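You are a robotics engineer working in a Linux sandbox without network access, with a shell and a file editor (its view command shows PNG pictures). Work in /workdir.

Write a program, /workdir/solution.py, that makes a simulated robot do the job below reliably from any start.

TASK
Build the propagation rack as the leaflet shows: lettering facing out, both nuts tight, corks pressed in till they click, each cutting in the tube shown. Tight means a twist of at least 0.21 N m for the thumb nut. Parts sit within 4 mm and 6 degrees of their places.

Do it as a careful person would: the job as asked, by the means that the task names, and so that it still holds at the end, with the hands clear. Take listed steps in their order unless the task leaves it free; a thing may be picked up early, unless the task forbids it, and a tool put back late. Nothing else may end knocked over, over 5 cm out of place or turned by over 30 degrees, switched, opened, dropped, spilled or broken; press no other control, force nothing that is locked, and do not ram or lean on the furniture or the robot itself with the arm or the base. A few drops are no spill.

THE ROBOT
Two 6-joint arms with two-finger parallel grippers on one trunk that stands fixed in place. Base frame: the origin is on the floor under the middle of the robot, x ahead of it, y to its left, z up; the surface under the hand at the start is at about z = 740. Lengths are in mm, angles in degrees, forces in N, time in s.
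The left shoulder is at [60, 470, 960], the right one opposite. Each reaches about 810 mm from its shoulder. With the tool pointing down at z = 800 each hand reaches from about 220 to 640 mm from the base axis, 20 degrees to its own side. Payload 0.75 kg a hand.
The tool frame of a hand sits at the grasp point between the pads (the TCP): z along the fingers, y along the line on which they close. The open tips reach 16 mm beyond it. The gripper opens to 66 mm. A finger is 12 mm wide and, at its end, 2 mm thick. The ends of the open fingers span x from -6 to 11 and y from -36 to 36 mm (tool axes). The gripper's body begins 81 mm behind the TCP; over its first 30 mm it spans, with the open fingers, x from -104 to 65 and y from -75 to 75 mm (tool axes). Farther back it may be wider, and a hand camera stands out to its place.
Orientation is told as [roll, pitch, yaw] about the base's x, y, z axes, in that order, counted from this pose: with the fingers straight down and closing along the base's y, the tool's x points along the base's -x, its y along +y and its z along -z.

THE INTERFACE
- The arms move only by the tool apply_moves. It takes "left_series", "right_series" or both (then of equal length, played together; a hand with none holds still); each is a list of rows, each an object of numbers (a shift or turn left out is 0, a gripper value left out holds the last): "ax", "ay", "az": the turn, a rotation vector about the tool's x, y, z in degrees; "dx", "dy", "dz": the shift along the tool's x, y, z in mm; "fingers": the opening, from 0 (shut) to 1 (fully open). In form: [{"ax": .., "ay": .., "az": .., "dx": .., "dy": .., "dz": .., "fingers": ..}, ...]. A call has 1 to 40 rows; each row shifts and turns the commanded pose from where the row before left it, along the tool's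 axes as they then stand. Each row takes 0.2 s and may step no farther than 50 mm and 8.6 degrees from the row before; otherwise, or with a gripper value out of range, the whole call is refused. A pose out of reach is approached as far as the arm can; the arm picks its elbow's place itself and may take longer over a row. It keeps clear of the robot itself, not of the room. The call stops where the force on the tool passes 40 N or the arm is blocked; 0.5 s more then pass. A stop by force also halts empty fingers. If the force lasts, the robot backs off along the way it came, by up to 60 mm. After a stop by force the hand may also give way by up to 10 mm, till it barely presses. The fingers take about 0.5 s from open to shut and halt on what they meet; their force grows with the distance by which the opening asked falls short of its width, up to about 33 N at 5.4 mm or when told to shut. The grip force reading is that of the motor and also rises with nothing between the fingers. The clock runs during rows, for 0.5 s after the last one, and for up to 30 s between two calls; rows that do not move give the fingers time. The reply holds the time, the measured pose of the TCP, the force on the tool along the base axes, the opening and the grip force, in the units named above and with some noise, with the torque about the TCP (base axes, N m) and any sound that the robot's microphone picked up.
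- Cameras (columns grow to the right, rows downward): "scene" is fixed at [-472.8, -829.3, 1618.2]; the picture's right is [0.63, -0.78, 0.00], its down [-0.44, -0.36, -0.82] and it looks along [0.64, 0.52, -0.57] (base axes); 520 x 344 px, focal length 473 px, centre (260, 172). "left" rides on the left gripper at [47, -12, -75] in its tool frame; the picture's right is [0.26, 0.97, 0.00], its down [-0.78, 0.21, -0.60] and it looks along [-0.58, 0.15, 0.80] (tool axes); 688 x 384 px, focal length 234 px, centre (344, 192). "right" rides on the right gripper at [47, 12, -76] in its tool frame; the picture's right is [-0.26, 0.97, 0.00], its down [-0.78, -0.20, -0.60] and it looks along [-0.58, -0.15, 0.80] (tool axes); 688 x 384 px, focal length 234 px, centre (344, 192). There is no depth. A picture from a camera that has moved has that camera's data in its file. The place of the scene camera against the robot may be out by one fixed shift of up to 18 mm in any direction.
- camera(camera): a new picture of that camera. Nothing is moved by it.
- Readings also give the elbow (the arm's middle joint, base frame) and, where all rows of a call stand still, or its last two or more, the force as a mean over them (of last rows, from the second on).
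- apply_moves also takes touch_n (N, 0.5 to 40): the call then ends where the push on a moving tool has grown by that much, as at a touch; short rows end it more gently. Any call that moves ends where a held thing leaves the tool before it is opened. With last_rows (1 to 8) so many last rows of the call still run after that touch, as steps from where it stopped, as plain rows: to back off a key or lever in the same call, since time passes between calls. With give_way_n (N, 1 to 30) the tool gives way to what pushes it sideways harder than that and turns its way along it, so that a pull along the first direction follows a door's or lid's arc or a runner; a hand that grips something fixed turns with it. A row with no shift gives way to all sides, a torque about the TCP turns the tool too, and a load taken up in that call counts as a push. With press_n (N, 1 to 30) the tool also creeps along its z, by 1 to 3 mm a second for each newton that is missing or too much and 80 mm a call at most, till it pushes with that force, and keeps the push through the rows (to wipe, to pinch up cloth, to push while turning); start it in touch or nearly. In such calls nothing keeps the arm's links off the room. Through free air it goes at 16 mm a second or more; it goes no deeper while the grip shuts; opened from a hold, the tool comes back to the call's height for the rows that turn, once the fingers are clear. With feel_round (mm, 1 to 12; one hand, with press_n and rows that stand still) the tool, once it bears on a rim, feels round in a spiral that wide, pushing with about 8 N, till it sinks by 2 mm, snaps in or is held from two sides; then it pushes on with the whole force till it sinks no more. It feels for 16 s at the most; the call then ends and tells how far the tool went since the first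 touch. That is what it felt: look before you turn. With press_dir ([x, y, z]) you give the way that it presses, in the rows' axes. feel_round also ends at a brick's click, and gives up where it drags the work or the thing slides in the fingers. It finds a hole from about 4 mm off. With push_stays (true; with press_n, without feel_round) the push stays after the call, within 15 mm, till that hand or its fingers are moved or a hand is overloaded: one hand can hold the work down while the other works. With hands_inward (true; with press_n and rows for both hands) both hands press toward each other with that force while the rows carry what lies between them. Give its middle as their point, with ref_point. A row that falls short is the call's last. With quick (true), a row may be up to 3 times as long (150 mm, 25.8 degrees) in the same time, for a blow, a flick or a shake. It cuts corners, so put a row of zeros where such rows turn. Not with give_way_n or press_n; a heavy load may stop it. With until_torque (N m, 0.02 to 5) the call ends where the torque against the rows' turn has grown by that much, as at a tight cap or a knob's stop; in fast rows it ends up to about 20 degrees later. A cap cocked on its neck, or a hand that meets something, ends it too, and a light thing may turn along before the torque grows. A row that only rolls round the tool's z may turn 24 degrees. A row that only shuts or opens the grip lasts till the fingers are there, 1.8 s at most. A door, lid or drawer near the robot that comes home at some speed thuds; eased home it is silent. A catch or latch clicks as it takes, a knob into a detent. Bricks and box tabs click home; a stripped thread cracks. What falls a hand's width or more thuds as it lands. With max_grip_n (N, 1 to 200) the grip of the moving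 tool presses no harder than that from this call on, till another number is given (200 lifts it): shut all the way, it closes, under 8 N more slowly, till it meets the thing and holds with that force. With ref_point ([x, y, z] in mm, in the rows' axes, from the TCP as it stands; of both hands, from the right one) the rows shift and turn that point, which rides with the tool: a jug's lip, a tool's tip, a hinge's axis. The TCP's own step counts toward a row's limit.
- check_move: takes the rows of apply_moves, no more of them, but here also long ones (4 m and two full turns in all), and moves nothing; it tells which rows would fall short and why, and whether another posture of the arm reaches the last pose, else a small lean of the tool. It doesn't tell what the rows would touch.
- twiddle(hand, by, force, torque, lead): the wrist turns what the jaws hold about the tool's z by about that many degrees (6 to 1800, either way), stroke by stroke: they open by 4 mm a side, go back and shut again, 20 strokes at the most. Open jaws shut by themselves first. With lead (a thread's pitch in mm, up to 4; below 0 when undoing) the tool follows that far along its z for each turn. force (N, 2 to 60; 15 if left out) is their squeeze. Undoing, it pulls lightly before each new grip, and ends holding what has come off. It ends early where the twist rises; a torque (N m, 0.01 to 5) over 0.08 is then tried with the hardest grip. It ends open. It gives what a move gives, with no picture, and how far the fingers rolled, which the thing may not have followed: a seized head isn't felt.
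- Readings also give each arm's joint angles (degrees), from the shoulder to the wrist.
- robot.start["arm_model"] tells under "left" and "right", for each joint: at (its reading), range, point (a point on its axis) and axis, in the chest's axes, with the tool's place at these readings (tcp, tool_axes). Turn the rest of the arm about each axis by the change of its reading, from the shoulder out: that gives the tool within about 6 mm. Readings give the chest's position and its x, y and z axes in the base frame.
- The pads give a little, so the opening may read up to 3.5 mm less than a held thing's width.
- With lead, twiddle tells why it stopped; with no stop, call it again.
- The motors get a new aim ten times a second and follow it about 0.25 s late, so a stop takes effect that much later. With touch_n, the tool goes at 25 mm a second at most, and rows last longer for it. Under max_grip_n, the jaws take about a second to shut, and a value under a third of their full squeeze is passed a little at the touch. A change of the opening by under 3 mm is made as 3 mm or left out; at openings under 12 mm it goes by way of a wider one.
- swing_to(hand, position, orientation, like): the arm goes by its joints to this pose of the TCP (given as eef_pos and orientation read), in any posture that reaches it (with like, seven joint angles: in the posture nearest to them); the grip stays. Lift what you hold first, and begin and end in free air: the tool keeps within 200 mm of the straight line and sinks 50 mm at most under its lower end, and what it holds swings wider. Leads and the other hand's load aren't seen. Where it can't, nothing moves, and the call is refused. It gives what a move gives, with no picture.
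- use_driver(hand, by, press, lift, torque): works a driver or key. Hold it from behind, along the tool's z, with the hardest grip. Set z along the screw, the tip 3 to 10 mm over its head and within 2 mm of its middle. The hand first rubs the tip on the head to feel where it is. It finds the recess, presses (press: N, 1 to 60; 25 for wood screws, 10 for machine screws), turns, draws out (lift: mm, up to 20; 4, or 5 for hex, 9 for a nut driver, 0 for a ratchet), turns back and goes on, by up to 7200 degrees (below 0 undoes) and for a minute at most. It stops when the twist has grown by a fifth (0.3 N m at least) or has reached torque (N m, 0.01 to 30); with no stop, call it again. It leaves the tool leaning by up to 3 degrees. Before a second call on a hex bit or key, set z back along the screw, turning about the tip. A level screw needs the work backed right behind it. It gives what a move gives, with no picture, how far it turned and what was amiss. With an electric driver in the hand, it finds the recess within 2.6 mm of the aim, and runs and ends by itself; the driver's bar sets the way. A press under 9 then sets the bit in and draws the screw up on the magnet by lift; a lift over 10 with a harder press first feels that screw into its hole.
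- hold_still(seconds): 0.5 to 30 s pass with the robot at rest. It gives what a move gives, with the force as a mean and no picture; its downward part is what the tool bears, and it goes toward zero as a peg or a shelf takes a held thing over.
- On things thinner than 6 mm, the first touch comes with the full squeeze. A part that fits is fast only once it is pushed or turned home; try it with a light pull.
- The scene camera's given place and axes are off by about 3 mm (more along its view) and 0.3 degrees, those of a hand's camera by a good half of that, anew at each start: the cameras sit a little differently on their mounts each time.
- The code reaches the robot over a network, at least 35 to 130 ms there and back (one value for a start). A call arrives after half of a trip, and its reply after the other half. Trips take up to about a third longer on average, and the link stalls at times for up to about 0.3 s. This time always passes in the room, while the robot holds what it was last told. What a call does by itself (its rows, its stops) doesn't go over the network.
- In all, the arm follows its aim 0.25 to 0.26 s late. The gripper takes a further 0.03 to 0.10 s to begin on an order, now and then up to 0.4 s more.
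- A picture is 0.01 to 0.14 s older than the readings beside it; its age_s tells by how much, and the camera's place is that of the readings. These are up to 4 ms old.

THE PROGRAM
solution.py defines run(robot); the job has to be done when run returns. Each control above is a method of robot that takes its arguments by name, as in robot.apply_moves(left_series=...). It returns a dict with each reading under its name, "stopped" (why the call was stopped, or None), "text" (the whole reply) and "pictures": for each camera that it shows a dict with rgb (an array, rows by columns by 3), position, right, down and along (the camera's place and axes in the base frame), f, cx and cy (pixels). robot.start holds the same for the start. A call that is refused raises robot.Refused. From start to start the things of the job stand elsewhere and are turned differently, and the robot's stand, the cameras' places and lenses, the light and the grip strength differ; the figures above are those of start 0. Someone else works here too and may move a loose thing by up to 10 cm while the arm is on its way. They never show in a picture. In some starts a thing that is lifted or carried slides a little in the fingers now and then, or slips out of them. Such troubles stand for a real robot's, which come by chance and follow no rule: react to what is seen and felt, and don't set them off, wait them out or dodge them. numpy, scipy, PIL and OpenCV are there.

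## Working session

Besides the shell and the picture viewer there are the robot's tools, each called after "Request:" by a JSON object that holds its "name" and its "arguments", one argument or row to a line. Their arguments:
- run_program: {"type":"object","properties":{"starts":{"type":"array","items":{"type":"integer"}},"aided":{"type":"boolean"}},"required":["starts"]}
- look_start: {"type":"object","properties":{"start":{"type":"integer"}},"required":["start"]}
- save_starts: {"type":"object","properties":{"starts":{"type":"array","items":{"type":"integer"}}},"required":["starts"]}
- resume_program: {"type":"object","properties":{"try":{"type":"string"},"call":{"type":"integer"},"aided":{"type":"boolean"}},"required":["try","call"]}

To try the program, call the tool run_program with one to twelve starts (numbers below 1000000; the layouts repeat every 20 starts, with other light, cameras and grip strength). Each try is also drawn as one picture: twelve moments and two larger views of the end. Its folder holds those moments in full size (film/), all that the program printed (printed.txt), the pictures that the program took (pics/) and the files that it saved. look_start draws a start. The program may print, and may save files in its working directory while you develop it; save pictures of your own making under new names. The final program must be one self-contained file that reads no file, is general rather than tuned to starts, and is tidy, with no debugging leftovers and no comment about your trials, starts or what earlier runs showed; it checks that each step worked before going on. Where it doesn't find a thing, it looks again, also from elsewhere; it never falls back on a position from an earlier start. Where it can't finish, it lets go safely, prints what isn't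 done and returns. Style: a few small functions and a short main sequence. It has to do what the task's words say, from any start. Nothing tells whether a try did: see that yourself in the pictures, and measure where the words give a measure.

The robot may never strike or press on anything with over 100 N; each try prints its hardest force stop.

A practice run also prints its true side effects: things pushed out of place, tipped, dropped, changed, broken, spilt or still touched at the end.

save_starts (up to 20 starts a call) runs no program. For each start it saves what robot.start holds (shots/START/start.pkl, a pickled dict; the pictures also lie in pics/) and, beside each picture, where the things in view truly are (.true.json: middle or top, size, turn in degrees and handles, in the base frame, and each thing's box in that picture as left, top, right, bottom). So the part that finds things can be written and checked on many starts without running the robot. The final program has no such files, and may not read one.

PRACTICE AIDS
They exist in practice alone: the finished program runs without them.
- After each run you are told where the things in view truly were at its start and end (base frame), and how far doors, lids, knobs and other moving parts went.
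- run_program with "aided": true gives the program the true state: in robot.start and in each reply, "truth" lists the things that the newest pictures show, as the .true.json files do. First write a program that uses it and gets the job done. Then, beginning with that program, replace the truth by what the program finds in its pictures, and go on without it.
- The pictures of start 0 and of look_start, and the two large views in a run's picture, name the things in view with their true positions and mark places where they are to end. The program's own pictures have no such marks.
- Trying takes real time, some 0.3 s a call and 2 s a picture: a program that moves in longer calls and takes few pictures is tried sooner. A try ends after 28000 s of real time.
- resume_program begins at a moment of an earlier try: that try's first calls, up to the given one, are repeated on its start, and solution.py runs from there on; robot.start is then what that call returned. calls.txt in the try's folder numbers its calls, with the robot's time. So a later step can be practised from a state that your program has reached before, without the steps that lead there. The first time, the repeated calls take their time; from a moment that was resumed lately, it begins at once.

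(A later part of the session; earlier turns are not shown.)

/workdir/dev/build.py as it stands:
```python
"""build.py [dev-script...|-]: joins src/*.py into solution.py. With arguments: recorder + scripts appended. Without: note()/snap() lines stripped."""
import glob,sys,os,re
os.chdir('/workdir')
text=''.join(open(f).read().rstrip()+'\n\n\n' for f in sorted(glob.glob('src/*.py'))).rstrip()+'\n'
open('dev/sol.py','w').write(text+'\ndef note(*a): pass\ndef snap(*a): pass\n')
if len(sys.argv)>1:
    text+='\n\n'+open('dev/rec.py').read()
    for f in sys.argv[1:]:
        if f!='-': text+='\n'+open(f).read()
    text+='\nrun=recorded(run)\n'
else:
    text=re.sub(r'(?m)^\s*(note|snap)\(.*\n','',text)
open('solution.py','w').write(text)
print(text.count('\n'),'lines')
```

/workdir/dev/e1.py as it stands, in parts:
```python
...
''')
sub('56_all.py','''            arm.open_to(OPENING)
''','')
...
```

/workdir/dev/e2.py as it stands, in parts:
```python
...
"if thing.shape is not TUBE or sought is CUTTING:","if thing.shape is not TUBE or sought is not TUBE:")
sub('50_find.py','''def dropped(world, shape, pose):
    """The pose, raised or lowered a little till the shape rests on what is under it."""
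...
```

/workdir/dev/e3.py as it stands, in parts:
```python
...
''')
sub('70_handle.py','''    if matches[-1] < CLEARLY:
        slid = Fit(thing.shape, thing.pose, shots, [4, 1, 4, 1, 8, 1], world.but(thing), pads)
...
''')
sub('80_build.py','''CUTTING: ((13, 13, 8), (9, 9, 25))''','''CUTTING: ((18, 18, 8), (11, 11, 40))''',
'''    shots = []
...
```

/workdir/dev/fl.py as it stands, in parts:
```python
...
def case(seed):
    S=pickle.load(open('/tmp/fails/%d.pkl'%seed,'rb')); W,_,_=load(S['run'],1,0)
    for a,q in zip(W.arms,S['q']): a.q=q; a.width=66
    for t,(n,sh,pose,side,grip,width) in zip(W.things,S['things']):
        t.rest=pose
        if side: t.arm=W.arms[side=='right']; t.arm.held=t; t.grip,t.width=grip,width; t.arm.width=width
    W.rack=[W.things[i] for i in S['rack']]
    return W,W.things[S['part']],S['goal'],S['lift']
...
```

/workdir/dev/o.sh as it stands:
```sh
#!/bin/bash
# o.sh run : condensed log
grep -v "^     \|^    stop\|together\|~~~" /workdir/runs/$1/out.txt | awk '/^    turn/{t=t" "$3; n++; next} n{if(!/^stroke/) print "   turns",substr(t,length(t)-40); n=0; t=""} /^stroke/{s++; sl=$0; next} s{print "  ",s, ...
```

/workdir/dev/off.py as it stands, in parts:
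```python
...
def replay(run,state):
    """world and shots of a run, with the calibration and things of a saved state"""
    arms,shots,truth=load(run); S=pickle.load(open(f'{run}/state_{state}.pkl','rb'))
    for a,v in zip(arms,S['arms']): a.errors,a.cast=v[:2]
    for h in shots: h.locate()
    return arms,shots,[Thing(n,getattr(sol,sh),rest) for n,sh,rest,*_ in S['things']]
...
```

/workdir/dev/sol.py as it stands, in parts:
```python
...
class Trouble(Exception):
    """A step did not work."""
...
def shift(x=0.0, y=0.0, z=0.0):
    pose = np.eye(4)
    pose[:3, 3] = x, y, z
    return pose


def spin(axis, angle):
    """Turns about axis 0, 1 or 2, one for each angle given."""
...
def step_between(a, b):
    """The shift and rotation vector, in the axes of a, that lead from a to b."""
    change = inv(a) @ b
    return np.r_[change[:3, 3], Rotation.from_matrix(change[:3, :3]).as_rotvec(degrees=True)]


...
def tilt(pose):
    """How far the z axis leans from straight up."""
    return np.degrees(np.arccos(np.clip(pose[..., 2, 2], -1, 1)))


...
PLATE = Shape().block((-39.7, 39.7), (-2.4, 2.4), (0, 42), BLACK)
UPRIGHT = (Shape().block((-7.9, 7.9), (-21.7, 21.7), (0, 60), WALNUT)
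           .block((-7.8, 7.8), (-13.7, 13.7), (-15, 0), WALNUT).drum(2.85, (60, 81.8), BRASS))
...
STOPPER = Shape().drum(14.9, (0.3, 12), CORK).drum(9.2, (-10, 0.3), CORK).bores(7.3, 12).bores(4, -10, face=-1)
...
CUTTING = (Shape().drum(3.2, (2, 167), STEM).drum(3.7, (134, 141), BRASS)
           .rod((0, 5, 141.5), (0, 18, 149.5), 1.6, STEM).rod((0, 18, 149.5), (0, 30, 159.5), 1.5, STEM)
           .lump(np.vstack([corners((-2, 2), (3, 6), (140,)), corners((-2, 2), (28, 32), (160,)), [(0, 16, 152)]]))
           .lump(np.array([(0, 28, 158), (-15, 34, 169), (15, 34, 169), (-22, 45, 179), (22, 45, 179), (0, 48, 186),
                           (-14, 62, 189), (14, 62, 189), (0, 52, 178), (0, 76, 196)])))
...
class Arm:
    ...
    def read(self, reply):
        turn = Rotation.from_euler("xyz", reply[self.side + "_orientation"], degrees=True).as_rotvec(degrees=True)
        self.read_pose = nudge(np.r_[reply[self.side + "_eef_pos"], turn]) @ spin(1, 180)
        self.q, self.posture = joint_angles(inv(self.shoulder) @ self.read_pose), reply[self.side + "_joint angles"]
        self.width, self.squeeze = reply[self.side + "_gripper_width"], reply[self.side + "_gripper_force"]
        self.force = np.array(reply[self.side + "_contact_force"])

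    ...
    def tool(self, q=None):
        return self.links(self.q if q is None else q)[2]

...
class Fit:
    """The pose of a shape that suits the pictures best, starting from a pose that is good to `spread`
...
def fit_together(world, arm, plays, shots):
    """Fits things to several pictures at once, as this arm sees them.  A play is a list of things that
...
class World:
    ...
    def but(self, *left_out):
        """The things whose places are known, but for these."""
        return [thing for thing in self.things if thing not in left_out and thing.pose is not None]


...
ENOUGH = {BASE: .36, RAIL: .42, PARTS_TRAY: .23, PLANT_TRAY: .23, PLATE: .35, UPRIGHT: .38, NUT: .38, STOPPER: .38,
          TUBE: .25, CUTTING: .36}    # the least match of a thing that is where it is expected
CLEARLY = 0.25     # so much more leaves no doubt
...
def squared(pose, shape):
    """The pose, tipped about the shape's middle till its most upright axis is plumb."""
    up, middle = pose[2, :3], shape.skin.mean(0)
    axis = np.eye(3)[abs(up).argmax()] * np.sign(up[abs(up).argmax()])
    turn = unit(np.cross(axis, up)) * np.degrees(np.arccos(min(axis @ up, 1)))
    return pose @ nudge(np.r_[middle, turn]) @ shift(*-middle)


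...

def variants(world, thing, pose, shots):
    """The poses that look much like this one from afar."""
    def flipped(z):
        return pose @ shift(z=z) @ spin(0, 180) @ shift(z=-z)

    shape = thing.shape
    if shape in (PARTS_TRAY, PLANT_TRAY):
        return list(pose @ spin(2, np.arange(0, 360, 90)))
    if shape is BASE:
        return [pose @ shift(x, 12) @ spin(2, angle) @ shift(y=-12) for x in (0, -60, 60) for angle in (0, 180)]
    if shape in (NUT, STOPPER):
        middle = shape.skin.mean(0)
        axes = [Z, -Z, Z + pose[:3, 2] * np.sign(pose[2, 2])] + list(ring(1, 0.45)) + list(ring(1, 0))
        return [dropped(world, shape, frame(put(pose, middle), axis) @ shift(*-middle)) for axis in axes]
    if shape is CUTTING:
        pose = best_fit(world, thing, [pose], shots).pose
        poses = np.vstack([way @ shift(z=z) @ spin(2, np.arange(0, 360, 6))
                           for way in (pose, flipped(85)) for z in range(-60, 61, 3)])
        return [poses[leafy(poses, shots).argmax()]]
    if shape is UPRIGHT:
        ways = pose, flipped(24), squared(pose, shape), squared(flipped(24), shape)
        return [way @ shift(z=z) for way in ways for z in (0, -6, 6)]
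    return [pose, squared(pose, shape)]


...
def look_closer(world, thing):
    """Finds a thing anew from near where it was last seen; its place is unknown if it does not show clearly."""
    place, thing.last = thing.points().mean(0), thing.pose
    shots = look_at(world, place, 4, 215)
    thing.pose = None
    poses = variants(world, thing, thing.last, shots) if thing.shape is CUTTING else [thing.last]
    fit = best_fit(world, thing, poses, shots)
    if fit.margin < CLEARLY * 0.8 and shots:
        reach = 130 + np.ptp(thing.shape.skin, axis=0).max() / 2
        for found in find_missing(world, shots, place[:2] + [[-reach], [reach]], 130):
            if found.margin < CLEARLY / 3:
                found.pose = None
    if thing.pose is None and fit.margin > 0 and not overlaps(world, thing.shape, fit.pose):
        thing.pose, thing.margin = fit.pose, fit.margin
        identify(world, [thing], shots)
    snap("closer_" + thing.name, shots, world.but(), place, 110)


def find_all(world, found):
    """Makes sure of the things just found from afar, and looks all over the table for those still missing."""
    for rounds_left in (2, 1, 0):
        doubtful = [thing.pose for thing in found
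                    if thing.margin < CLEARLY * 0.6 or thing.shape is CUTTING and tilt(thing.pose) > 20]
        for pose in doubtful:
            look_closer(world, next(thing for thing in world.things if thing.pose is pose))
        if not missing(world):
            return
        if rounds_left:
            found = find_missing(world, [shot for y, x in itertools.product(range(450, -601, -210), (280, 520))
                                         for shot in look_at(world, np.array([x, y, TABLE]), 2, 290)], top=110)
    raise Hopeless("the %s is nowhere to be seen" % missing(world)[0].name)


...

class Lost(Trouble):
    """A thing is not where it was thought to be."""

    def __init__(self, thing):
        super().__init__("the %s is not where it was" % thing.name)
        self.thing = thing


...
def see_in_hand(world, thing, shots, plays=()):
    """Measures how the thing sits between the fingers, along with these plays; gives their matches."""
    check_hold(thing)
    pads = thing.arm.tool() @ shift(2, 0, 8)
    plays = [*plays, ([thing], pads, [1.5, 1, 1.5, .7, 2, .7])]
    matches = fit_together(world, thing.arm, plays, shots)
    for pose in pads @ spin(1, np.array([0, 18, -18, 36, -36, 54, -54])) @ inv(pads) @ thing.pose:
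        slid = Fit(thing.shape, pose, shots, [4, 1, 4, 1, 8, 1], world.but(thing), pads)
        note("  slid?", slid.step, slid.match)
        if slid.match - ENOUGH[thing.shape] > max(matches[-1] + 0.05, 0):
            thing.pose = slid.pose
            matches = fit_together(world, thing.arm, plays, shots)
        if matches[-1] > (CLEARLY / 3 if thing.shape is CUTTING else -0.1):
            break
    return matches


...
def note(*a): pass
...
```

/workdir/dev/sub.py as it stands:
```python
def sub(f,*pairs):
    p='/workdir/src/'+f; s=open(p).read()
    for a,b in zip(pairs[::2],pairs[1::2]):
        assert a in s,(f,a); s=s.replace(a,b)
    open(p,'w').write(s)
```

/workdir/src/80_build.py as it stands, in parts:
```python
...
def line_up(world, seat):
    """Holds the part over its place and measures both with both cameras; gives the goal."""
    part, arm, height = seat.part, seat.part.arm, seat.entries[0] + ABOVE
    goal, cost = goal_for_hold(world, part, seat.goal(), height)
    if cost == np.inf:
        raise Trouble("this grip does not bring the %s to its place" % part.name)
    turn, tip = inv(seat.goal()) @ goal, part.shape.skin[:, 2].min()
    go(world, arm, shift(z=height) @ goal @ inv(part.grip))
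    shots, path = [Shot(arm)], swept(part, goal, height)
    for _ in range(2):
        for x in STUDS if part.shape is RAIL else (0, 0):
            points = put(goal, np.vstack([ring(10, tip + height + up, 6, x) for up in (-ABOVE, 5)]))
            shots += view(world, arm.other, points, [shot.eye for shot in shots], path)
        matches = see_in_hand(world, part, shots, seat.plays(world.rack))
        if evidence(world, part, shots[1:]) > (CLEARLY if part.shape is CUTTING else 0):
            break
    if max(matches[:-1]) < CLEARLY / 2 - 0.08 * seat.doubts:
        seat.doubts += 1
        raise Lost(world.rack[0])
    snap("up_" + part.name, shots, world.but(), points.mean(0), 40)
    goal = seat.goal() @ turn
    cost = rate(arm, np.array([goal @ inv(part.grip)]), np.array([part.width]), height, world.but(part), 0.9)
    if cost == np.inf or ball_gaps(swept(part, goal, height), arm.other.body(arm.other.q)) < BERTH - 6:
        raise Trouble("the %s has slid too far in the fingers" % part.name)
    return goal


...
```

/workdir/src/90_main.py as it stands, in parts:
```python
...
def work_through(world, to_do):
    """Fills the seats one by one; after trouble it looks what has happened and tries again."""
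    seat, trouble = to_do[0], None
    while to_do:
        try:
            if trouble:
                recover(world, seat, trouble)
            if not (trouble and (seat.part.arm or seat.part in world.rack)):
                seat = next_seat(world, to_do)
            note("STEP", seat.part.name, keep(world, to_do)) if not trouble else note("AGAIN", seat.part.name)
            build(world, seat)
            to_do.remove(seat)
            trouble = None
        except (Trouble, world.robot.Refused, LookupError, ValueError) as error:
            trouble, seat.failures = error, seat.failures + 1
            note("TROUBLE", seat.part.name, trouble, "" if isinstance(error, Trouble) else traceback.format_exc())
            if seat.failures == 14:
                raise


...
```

```bash
cd /workdir/dev; cp sol.py /tmp/sol_before.py; cat > /tmp/e4.py <<'EOF'
from sub import sub
sub('70_handle.py', '''    for pose in pads @ spin(1, np.array([0, 18, -18, 36, -36, 54, -54])) @ inv(pads) @ thing.pose:
        slid = Fit(thing.shape, pose, shots, [4, 1, 4, 1, 8, 1], world.but(thing), pads)
        note("  slid?", slid.step, slid.match)
        if slid.match - ENOUGH[thing.shape] > max(matches[-1] + 0.05, 0):
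            thing.pose = slid.pose
            matches = fit_together(world, thing.arm, plays, shots)
        if matches[-1] > (CLEARLY / 3 if thing.shape is CUTTING else -0.1):
            break
    return matches
''', '''    poses = list(pads @ SLIPS @ inv(pads) @ thing.pose) + [flipped(thing.pose, 30)] * (thing.shape is UPRIGHT)
    for pose in poses:
        slid = Fit(thing.shape, pose, shots, [4, 1, 4, 1, 8, 1], world.but(thing), pads)
        note("  slid?", slid.step, slid.match)
        if slid.match - ENOUGH[thing.shape] > max(matches[-1] + (0.05 if pose is poses[0] else 0.1), 0):
            thing.pose = slid.pose
            matches = fit_together(world, thing.arm, plays, shots)
        if matches[-1] > {UPRIGHT: 0.3, PLATE: 0.2, STOPPER: -0.05}.get(thing.shape, 0.08):
            break
    return matches
''', '''class Lost(Trouble):''', '''SLIPS = np.array([*spin(1, np.array([0, 18, -18, 36, -36, 54, -54])), shift(z=9), shift(z=18),
                  *[shift(x) for x in (9, -9, 18, -18)]])     # how a thing may swing or slide between the pads


class Lost(Trouble):''')
sub('50_find.py', '''def variants(world, thing, pose, shots):
    """The poses that look much like this one from afar."""
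    def flipped(z):
        return pose @ shift(z=z) @ spin(0, 180) @ shift(z=-z)

    shape''', '''def flipped(pose, z):
    """The pose, turned end for end about this point of its axis."""
    return pose @ shift(z=z) @ spin(0, 180) @ shift(z=-z)


def variants(world, thing, pose, shots):
    """The poses that look much like this one from afar."""
    shape''', '''(pose, flipped(85))''', '''(pose, flipped(pose, 85))''', '''        ways = pose, flipped(24), squared(pose, shape), squared(flipped(24), shape)
        return [way @ shift(z=z) for way in ways for z in (0, -6, 6)]
''', '''        ends = [pose @ shift(z=z) for z in (0, -6, 6)] + [flipped(pose, z) for z in (21, 24, 27, 30)]
        return ends + [squared(end, shape) for end in ends]
''')
sub('56_all.py', '''if thing.shape is CUTTING else [thing.last]''', '''if thing.shape in (CUTTING, UPRIGHT) else [thing.last]''',
 '''or thing.shape is CUTTING and tilt(thing.pose) > 20]''', '''or thing.shape in (CUTTING, UPRIGHT) and tilt(thing.pose) > 20]''')
EOF
PYTHONPATH=.:$PYTHONPATH python3 /tmp/e4.py; python3 build.py -; cat > t_hand.py <<'EOF'
import sys,glob,time,numpy as np,sol,replay
from sol import *
np.set_printoptions(precision=1,suppress=True,linewidth=200)
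def old(world, thing, shots, plays=()):
    pads = thing.arm.tool() @ shift(2, 0, 8)
    plays = [*plays, ([thing], pads, [1.5, 1, 1.5, .7, 2, .7])]
    matches = fit_together(world, thing.arm, plays, shots)
    for pose in pads @ spin(1, np.array([0, 18, -18, 36, -36, 54, -54])) @ inv(pads) @ thing.pose:
        slid = Fit(thing.shape, pose, shots, [4, 1, 4, 1, 8, 1], world.but(thing), pads)
        if slid.match - ENOUGH[thing.shape] > max(matches[-1] + 0.05, 0):
            thing.pose = slid.pose
            matches = fit_together(world, thing.arm, plays, shots)
        if matches[-1] > (CLEARLY / 3 if thing.shape is CUTTING else -0.1):
            break
    return matches
n=0
for pat in sys.argv[1:]:
  for f in sorted(glob.glob('/workdir/cases/%s/*see_in_hand*.pkl'%pat)):
    try:
        a,k,seat=replay.case(f); m0=old(*a,**k)[-1]; p0=a[1].pose
        if m0>{UPRIGHT: 0.3, PLATE: 0.2, STOPPER: -0.05}.get(a[1].shape, 0.08): n+=1; continue
        a,k,seat=replay.case(f); m1=see_in_hand(*a,**k)[-1]; d=step_between(p0,a[1].pose)
    except Lost: continue
    print(f[15:],'%.2f %.2f'%(m0,m1),d if abs(d).max()>.01 else '',flush=True)
print(n,'sure')
EOF
export OMP_NUM_THREADS=1 OPENBLAS_NUM_THREADS=1; timeout 550 python3 t_hand.py 045_start606 045_start617; cat /tmp/replay.log | cut -c1-100
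```

```text
2252 lines
045_start606/0197_see_in_hand_line_up_upright.pkl -0.05 0.31 [ -8.3  -1.3 -15.7  -1.3   8.   -0.4]
045_start606/0203_see_in_hand_line_up_upright.pkl -0.07 0.34 [ -8.1  -2.6 -16.2  -2.1   7.8  -0.9]
045_start606/0223_see_in_hand_line_up_upright.pkl -0.02 0.33 [ -9.7  -3.  -16.2  -2.8   9.3  -0.9]
045_start606/0229_see_in_hand_line_up_upright.pkl -0.04 0.35 [ -9.2  -2.3 -15.6  -2.6   8.9  -0.6]
045_start606/0249_see_in_hand_line_up_upright.pkl -0.01 0.10 [ -0.1  -0.3 -14.8  -0.3   0.2  -0.2]
045_start606/0255_see_in_hand_line_up_upright.pkl -0.04 0.21 [ -5.6  -2.3 -15.8  -2.1   5.3  -1. ]
045_start606/0275_see_in_hand_line_up_upright.pkl -0.02 0.37 [-11.8  -3.6 -18.1  -3.5  11.3  -1. ]
045_start606/0281_see_in_hand_line_up_upright.pkl -0.07 0.34 [-11.3  -3.4 -18.5  -2.7  11.   -0.8]
045_start606/0296_see_in_hand_put_down_upright.pkl -0.09 0.03 [  1.2  -1.  -20.1  -0.   -2.4   0.2]
045_start606/0411_see_in_hand_put_down_upright.pkl 0.30 0.30 
045_start617/0235_see_in_hand_line_up_upright.pkl 0.26 0.43 [  0.7   0.2  59.8 179.8   1.1  -1. ]
045_start617/0284_see_in_hand_line_up_upright.pkl 0.20 0.42 [  0.4   0.2  59.7 179.9  -0.4  -0.1]
045_start617/0323_see_in_hand_line_up_upright.pkl 0.21 0.42 [  0.4   0.2  59.8 179.8   0.2  -0.2]
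045_start617/0362_see_in_hand_line_up_upright.pkl 0.22 0.39 [  0.6   0.3  59.7 179.7   0.5  -0.6]
045_start617/0399_see_in_hand_take_upright.pkl 0.19 0.42 [  0.    0.1  60.  179.8  -0.3  -0. ]
045_start617/0420_see_in_hand_take_upright.pkl 0.16 0.38 [   0.2   -0.6   59.8 -179.4   -0.1    0.4]
045_start617/0444_see_in_hand_line_up_upright.pkl 0.22 0.22 
045_start617/0484_see_in_hand_line_up_upright.pkl 0.18 0.40 [   0.3   -0.    59.6 -180.    -0.6    0.2]
045_start617/0523_see_in_hand_line_up_upright.pkl 0.21 0.39 [ -0.   -0.   59.8 180.    0.3   0.1]
045_start617/0563_see_in_hand_line_up_upright.pkl 0.17 0.40 [  0.1  -0.   59.8 180.    0.   -0.1]
045_start617/0603_see_in_hand_line_up_upright.pkl 0.17 0.40 [   0.1    0.    59.8 -180.    -0.2    0.1]
045_start617/0637_see_in_hand_put_down_upright.pkl 0.12 0.35 [  -0.3   -0.1   60.2 -179.8   -0.    -0.4]
60 sure
045_start617 2094 2094 246 cpu 238.8 calls 2094

045_start606 1742 1742 263 cpu 256.3 calls 1742

045_start602 1765 1765 180 cpu 175.2 calls 1765

045_start600 1530 1530 201 cpu 196.2 calls 1530
```

```bash
cd /workdir/dev; cat > /tmp/e5.py <<'EOF'
from sub import sub
sub('70_handle.py', '''            break
    return matches


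def put_down''', '''            break
    slip = step_between(pads, thing.pose @ inv(poses[0]) @ pads)
    if norm(slip[:3]) > 8 or norm(slip[3:]) > 14:
        raise Trouble("the %s has slid in the fingers" % thing.name)
    return matches


def put_down''')
sub('80_build.py', '''raise Trouble("the %s has slid too far in the fingers" % part.name)''', '''raise Trouble("the %s sits askew in the fingers" % part.name)''')
EOF
PYTHONPATH=.:$PYTHONPATH python3 /tmp/e5.py; python3 build.py -; python3 - <<'EOF'
s=open('t_hand.py').read()
s=s.replace("        a,k,seat=replay.case(f); m1=see_in_hand(*a,**k)[-1]; d=step_between(p0,a[1].pose)\n","        a,k,seat=replay.case(f)\n        try: m1=see_in_hand(*a,**k)[-1]\n        except Trouble: m1=9\n        d=step_between(p0,a[1].pose)\n")
s=s.replace("    print(f[15:]","    if m1==9 or abs(d).max()>.01 or m0<0: print(f[15:]")
open('t_hand.py','w').write(s)
EOF
sleep 540; cat /tmp/replay.log | grep -c start
```

```text
2255 lines
10
```

```bash
cd /workdir; cat src/85_nuts.py src/86_corks.py | grep -v "^\s*note("; dev/o.sh 045_start613 200 | sed -n '/STEP thumb nut state 6/,/STEP tube state 7/p' | grep -v "settled\|   turn\|push" | cut -c1-170 | head -90
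```

```text
# ---------------------------------------------------------------- tightening a nut

PITCH, ARC_STEP, LEAST_BEND = 1.0, 4, 42     # a straighter elbow cannot hold its height well enough
TIGHT = 0.27     # N m of twist on top of what a freely running nut takes


def arcs(world, arm, nut, tool):
    """The stretches of a clockwise way round the nut, begun at this tool pose, that the arm can follow."""
    axis = frame(nut.pose[:3, 3], Z)
    tools = axis @ spin(2, -np.arange(0, 720, ARC_STEP)) @ inv(axis) @ tool
    q = arm.solve(tools, -4) + 0 * arm.solve(shift(z=ABOVE) @ tools)
    good = (q[:, 2] > LEAST_BEND) & (abs(np.diff(q[:, 5], prepend=q[0, 5])) < 30)
    if good.any():
        good[good] = gaps(arm.body(q[good], 44, load=False), world.but(nut)) > 2
    return [tools[stretch] for stretch in ndimage.find_objects(ndimage.label(good)[0])]


def best_arc(world, arms, nut):
    """The arm and its longest stroke for which the hand leans least."""
    head, found = frame(put(nut.pose, [0, 0, 11.5]), Z), []
    for lean in (0, 12, -12, 20, -20, 28, -28, 36, -36):
        tool = head @ spin(1, 180 - lean) @ shift(-1, 0, -11)
        found += [(arm, tools) for arm in arms for tools in arcs(world, arm, nut, tool)]
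        best = max(found, key=lambda way: len(way[1]) - 3 * np.nanmean(strain(way[0].solve(way[1]))), default=None)
        if best and len(best[1]) * ARC_STEP > 110 - abs(lean):
            return best
    raise Trouble("there is no room to turn the nut")


def turn_along(way, tools, start, end):
    """Follows a part of the arc, bearing down so that the loose upright stays in its socket; gives the twist."""
    arm, down = way.arm, shift(z=-4 - tilt(tools[0] @ spin(0, 180)) / 4)
    stops = np.linspace(start, end, int(np.ceil((end - start) / 1.5)) + 1).round().astype(int)[1:]
    path = [way.aim_for(down @ tools[i], down @ tools[max(i - 5, 0)]) for i in stops]
    reply = arm.move(arm.rows_along(path) + [{}])
    twist = np.dot(reply[arm.side + "_torque"], arm.read_pose[:3, 2]) / arm.tool()[2, 2]
    return twist


def start_thread(world, way, nut):
    """Sets the nut on the tip of its stud and gives it a first turn."""
    if not -2.5 < grope(way, 0.3, 4) < 2.5:
        raise Trouble("the nut misses its stud")
    with contextlib.suppress(Trouble):     # it stays there: once turned, it would lift the upright with it
        park(world, nut.arm.other)
        for tools in arcs(world, nut.arm, nut, way.goal)[:1]:
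            if np.allclose(tools[0], way.goal):
                turn_along(way, tools, 0, min(len(tools) - 1, 40))


def stroke(way, tools, twists, free):
    """Turns the nut along the arc, the more gently the more it resists; tells whether it is tight."""
    at = 0
    while at < len(tools) - 1 and way.arm.width > 27.3:
        rises = np.array(twists[-5:] or [0]) - np.median(twists[:12] or [0])
        if rises[-2:].mean() > TIGHT or rises.min() > TIGHT - 0.07:
            return True
        count = 20 if free else 1 if rises[-1] > 0.09 else 4
        start, at = at, min(at + count, len(tools) - 1)
        twists.append(turn_along(way, tools, start, at))
    return False


def tighten(world, seat):
    nut, twists = seat.part, []
    arm = best_arc(world, world.arms, nut)[0]
    park(world, arm.other)
    arm.open_to(30 + SLACK)
    for _ in range(50):
        tools, expected = best_arc(world, [arm], nut)[1], nut.pose[:3, 3]
        go(world, arm, shift(z=ABOVE) @ tools[0])
        see_on_rack(world, seat, arm, [Shot(arm)], True)
        tools = shift(*nut.pose[:3, 3] - expected) @ tools
        height = put(inv(seat.hosts[0].pose), nut.pose[:3, 3])[2] - 72
        way = Approach(arm, tools[0], -Z, (0, 0, 11))
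        way.through(12, 6, 2, 0)
        arm.shut(200)
        if not 26 < arm.width < 32:
            back_off(arm, 30)
            raise Lost(nut)
        tight = stroke(way, tools, twists, height > 3.2 * PITCH)
        arm.open_to(30 + SLACK)
        arm.glide(shift(z=ABOVE) @ arm.tool())
        nut.pose = shift(z=-PITCH * len(tools) * ARC_STEP / 360 * (height > 0)) @ nut.pose
        if tight:
            return
    raise Trouble("the nut does not get tight")
# ---------------------------------------------------------------- pressing a cork home

TIPS_APART = 19


def press_home(world, seat):
    """Presses on the cork's head with both fingertips till it clicks."""
    cork = seat.part
    tips = np.array([spin(2, yaw) @ spin(1, 180 - lean) @ shift(-6 if lean else -2, 0, -17)
                     for yaw in ROUND for lean in (0, 10, 20, 30, 40)])
    tools = shift(*put(cork.pose, [0, 0, 12])) @ tips
    widths, leans = np.full(len(tips), TIPS_APART - SLACK), tilt(tips @ spin(0, 180))
    costs = [rate(arm, tools, widths, ABOVE, world.but(cork)) + leans / 15 for arm in world.arms]
    side, best = np.unravel_index(np.argmin(costs), np.shape(costs))
    arm = world.arms[side]
    park(world, arm.other)
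    go(world, arm, shift(z=30) @ tools[best])
    arm.open_to(OPENING)
    see_on_rack(world, seat, arm, [Shot(arm)])
    arm.open_to(TIPS_APART)
    tool = shift(*put(cork.pose, [0, 0, 12])) @ tips[best]
    way = Approach(arm, tool, -Z, (2, 0, 17))
    if way.through(18, 11, 6, 3, 0):
        way.push(35, lambda: world.clicks() > seat.clicks)
    arm.glide(shift(z=30) @ tool)
    if world.clicks() == seat.clicks:
        raise Trouble("the cork does not click")
STEP thumb nut state 6 call 530 t 1070
  plan thumb nut inf 4.26
take thumb nut left lean 0.22 width 30.0
  shut [-1.08 -0.38  0.17 -0.05 -0.    0.05] 28.9
TROUBLE thumb nut the left arm was stopped: stopped in row 10 (left hand): the held thing left the tool; the commanded pose is now the measured one 
fit thumb nut [387.9  300.25 748.33] 0.24 0.29 143.26 [0.28]
fit thumb nut [387.73 300.12 755.98] 0.06 0.56 196.5 [0.51 0.12 0.57 0.24 0.23 0.25 0.21 0.02 0.12 0.15 0.11 0.19 0.21 0.18 0.15 0.22 0.23 0.21 0.14 0.22 0.   0.24 0.11 0
fit thumb nut [407.74 314.12 764.09] 0.02 0.13 196.24 [ 0.13  0.11  0.13  0.12  0.1   0.09  0.01  0.    0.12  0.14  0.12  0.11  0.11  0.12  0.09  0.13  0.1   0.09  0.11  
fit thumb nut [392.96 270.84 774.33] 0.02 0.1 213.73 [0.09 0.07 0.1  0.09 0.07 0.05 0.11 0.11 0.07 0.08 0.05 0.05 0.04 0.08 0.08 0.08 0.08 0.08 0.08 0.07 0.09 0.08 0.07 0
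fit thumb nut [408.2  224.07 805.73] 0.01 0.07 181.68 [0.06 0.1  0.1  0.11 0.12 0.07 0.08 0.08 0.08 0.08 0.11 0.1  0.09 0.1  0.09 0.1  0.11 0.08 0.09 0.08 0.08 0.08 0.11 
AGAIN thumb nut
  plan thumb nut inf 4.21
take thumb nut left lean 0.09 width 30.0
  shut [ 0.36 -0.34  0.92  0.06  0.2   0.17] 28.9
TROUBLE thumb nut the left arm was stopped: stopped in row 5 (left hand): the held thing left the tool; the commanded pose is now the measured one 
fit thumb nut [385.39 285.17 752.29] 0.51 -0.06 192.7 [-0.07]
fit thumb nut [385.41 292.27 756.11] 0.09 0.71 194.8 [0.71]
AGAIN thumb nut
  plan thumb nut inf 4.09
take thumb nut left lean 0.09 width 30.0
  shut [ 0.88  0.67  1.35 -0.35  0.26  0.18] 28.4
  slid? [-0.04 -0.04  0.08  0.08 -0.21  0.  ] 0.64
  down [ 0.8  -0.74 -1.17  0.05 -0.36 -0.15]
  plan thumb nut 1.96 inf
TROUBLE thumb nut the thumb nut is not where it was 
fit thumb nut [323.68   1.   748.35] 0.36 0.26 188.65 [0.26]
fit thumb nut [431.89  99.97 812.83] 65.9 0.36 2.19 [0.14 0.03 0.   0.36 0.   0.   0.11 0.18 0.   0.   0.1  0.32 0.   0.   0.3  0.3  0.   0.02 0.21 0.   0.   0.   0.35 0.
fit thumb nut [326.24   0.75 747.71] 179.97 0.38 273.83 [0.15 0.39 0.12 0.27 0.29 0.25 0.25 0.26 0.25 0.15 0.08 0.12 0.33 0.09 0.2  0.15 0.2  0.2  0.02 0.22 0.04 0.23 0.2
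fit thumb nut [466.44  69.89 822.68] 66.39 0.61 2.82 [0.02 0.43 0.32 0.29 0.58 0.25 0.57 0.44 0.53 0.55 0.01 0.16 0.74]
fit thumb nut [475.98 -68.18 828.63] 97.3 0.37 41.71 [0.28 0.23 0.31 0.26 0.27 0.3  0.33 0.26 0.28 0.27 0.34 0.31 0.3  0.31 0.26 0.32 0.31 0.32 0.28 0.37 0.32 0.22 0.3  0
fit thumb nut [326.64   2.05 749.57] 0.01 0.58 238.43 [0.58 0.33 0.59 0.32 0.37 0.34 0.33 0.32 0.32 0.3  0.34 0.31 0.3  0.27 0.28 0.27 0.29 0.3  0.09 0.24 0.25 0.29 0.26 
fit thumb nut [ 677.54 -184.96  749.04] 0.02 0.29 95.29 [0.29 0.29 0.26 0.22 0.25 0.31 0.27 0.32 0.34 0.3  0.21 0.25 0.18 0.21 0.13 0.26 0.2  0.28 0.3  0.26 0.3  0.21 0.2
fit thumb nut [ 672.86 -155.42  748.61] 0.01 0.36 162.87 [0.35 0.35 0.38 0.35 0.31 0.29 0.31 0.34 0.35 0.32 0.34 0.35 0.39 0.36 0.32 0.32 0.3  0.31 0.3  0.32 0.34 0.32 0.
fit thumb nut [ 703.21 -134.    755.96] 100.5 0.43 108.69 [0.33 0.4  0.38 0.28 0.3  0.21 0.14 0.37 0.33 0.31 0.34 0.38 0.39 0.36 0.36 0.31 0.31 0.3  0.44 0.39 0.31 0.28 0
AGAIN thumb nut
  plan thumb nut 1.8 inf
take thumb nut right lean 0.01 width 30.0
  shut [ 0.17  0.68  0.72 -0.47  0.44 -0.48] 28.9
TROUBLE thumb nut the right arm was stopped: stopped in row 9 (right hand): the held thing left the tool; the commanded pose is now the measured one 
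fit thumb nut [322.82  -0.36 748.35] 0.38 0.32 188.2 [0.34]
fit thumb nut [323.69  -0.54 749.83] 179.94 0.39 277.75 [0.29 0.39 0.3  0.28 0.19 0.33 0.38 0.29 0.13 0.16 0.12 0.11 0.12 0.3  0.33 0.31 0.3  0.25 0.2  0.28 0.22 0.34 0.1
fit thumb nut [432.77 100.58 811.83] 0.0 0.0 0.0 [0. 0. 0. 0. 0. 0. 0. 0. 0. 0. 0. 0. 0. 0. 0. 0. 0. 0. 0. 0. 0. 0. 0. 0. 0. 0. 0.]
fit thumb nut [445.02 130.36 800.91] 0.0 0.0 0.0 [0. 0. 0. 0. 0. 0. 0. 0. 0. 0. 0. 0. 0. 0. 0. 0. 0. 0. 0. 0. 0. 0. 0. 0. 0. 0. 0.]
fit thumb nut [422.86 152.86 787.85] 66.07 0.86 4.43 [0.43 0.   0.56 0.58 0.66 0.68 0.45 0.48 0.4  0.88]
fit thumb nut [325.69   1.44 749.09] 0.04 0.55 206.57 [0.56 0.45 0.51 0.38 0.4  0.33 0.35 0.33 0.35 0.32 0.06 0.27 0.09 0.29 0.34 0.16 0.27 0.36 0.33 0.31 0.18 0.33 0.27 
fit thumb nut [800.03 522.47 848.  ] 0.0 0.0 0.0 [0. 0. 0. 0. 0. 0. 0. 0. 0. 0. 0. 0. 0. 0. 0. 0. 0. 0. 0. 0. 0. 0. 0. 0. 0. 0. 0.]
fit thumb nut [ 675.31 -137.8   748.3 ] 0.01 0.42 72.05 [0.43 0.39 0.47 0.32 0.39 0.39 0.43 0.42 0.42 0.4  0.36 0.38 0.41 0.41 0.39 0.36 0.25 0.4  0.37 0.39 0.4  0.38 0.3
fit thumb nut [ 686.67 -204.13  750.62] 0.02 0.51 81.24 [0.5  0.38 0.46 0.38 0.41 0.34 0.45 0.4  0.43 0.4  0.33 0.38 0.37 0.41 0.37 0.44 0.45 0.39 0.41 0.4  0.43 0.46 0.3
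AGAIN thumb nut
  plan thumb nut 1.82 inf
TROUBLE thumb nut the thumb nut is not where it was 
fit thumb nut [326.09   1.49 749.52] 0.04 0.02 185.02 [0.02]
fit thumb nut [304.83  95.23 748.56] 1.86 0.7 137.63 [0.68 0.47 0.7  0.3  0.31 0.33 0.18 0.27 0.25 0.14 0.44 0.38 0.27 0.33 0.31 0.12 0.31 0.34 0.32 0.2  0.15 0.13 0.35 0
AGAIN thumb nut
  plan thumb nut 2.63 inf
take thumb nut right lean 18.29 width 30.0
  shut [-0.63  0.61 -0.42 -0.6  -0.32  0.08] 28.9
  slid? [ 1.39  0.8   0.05  0.06  0.28 -0.01] 0.61
  worked 2.8 4
TROUBLE thumb nut the nut misses its stud 
AGAIN thumb nut
  plan thumb nut 0.22 inf
  slid? [-0.26  0.37  1.06  0.01  3.4  -0.  ] 0.63
  worked 3.13 4
TROUBLE thumb nut the nut misses its stud 
AGAIN thumb nut
  plan thumb nut 0.22 inf
  slid? [ 0.3  -1.27 -0.18 -0.17  0.31  0.06] 0.6
  worked -0.86 0
  on rack thumb nut [ 0.29 -0.48 -0.67  0.15  0.12  3.5 ]
  on rack thumb nut [ 0.32 -0.46 -0.46  0.25  0.14  3.5 ]
   1 strokes, last stroke 328 lean 0.0 height 5.53 28.9
  on rack thumb nut [ 0.24 -0.34 -1.46  0.29  0.16  3.51]
   1 strokes, last stroke 328 lean 0.0 height 4.54 29.2
  on rack thumb nut [ 0.26 -0.3  -1.89  0.32  0.36  3.51]
   1 strokes, last stroke 328 lean 0.0 height 4.11 28.4
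  on rack thumb nut [ 0.27 -0.21 -3.16  0.38  0.28  3.5 ]
   1 strokes, last stroke 328 lean 0.0 height 2.84 28.6
  on rack thumb nut [ 0.28 -0.16 -3.73  0.37  0.34  3.51]
   1 strokes, last stroke 328 lean 0.0 height 2.27 28.9
  on rack thumb nut [ 0.38 -0.15 -4.99  0.42  0.35  3.51]
   1 strokes, last stroke 328 lean 0.0 height 1.02 28.9
  on rack thumb nut [ 0.44 -0.09 -5.99  0.47  0.3   3.51]
   1 strokes, last stroke 328 lean 0.0 height 0.01 28.9
STEP tube state 7 call 1118 t 2277
```

```bash
cd /workdir/dev; sleep 100; grep -c start /tmp/replay.log; export OMP_NUM_THREADS=1 OPENBLAS_NUM_THREADS=1; (timeout 450 python3 t_hand.py 045_start60[0-3] 045_start610 > /tmp/h1.log 2>&1 &); timeout 450 python3 t_hand.py 045_start61[13489] > /tmp/h2.log 2>&1; sleep 5; cat /tmp/h1.log /tmp/h2.log
```

```text
12
045_start601/1118_see_in_hand_line_up_cork.pkl -0.06 -0.06 
045_start601/1126_see_in_hand_line_up_cork.pkl -0.06 -0.06 
139 sure
151 sure
```

```bash
cd /workdir/dev; cat > /tmp/e6.py <<'EOF'
from sub import sub
sub('90_main.py', 'seat.failures == 14', 'seat.failures == 19')
EOF
PYTHONPATH=.:$PYTHONPATH python3 /tmp/e6.py; python3 build.py -; awk 'length>120 {print FILENAME": "FNR": "length}' ../src/*.py; export OMP_NUM_THREADS=1 OPENBLAS_NUM_THREADS=1; (timeout 280 python3 t_hand.py '036_start20[1245]' > /tmp/h1.log 2>&1 &) ; timeout 500 python3 dry.py 200 212 2>&1 | tail -14 | cut -c1-200; tail -5 /tmp/h1.log
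```

```text
2255 lines
../src/40_fit.py: 140: 162
../src/50_find.py: 167: 144
../src/80_build.py: 136: 126
../src/90_main.py: 19: 139
200 040_start300 27s ok | 
201 036_start201 24s ok | 
202 036_start202 22s ok | edge -76@travel<go<fetch<work_through
203 040_start303 28s ok | 
204 044_start504 28s ok | 
205 040_start305 44s ok | 
206 040_start306 44s ok | 
207 040_start307 34s ok | 
208 044_start508 34s ok | 
209 044_start509 29s ok | 
210 040_start310 44s ok | 
211 036_start211 30s ok | edge -54@travel<go<fetch<work_through
           ~~~~~~~^^^^^^^^^^^^^^^^^^^^^^^^
  File "/workdir/dev/sol.py", line 1647, in holding
    return max(width - 5, 1.2) < arm.width < width + 3 and arm.squeeze > 2
                                                           ^^^^^^^^^^^
AttributeError: 'Arm' object has no attribute 'squeeze'
```

```bash
cd /workdir; rm -rf keep/src_049; cp -r src keep/src_049; python3 dev/build.py -
```

```text
2255 lines
```

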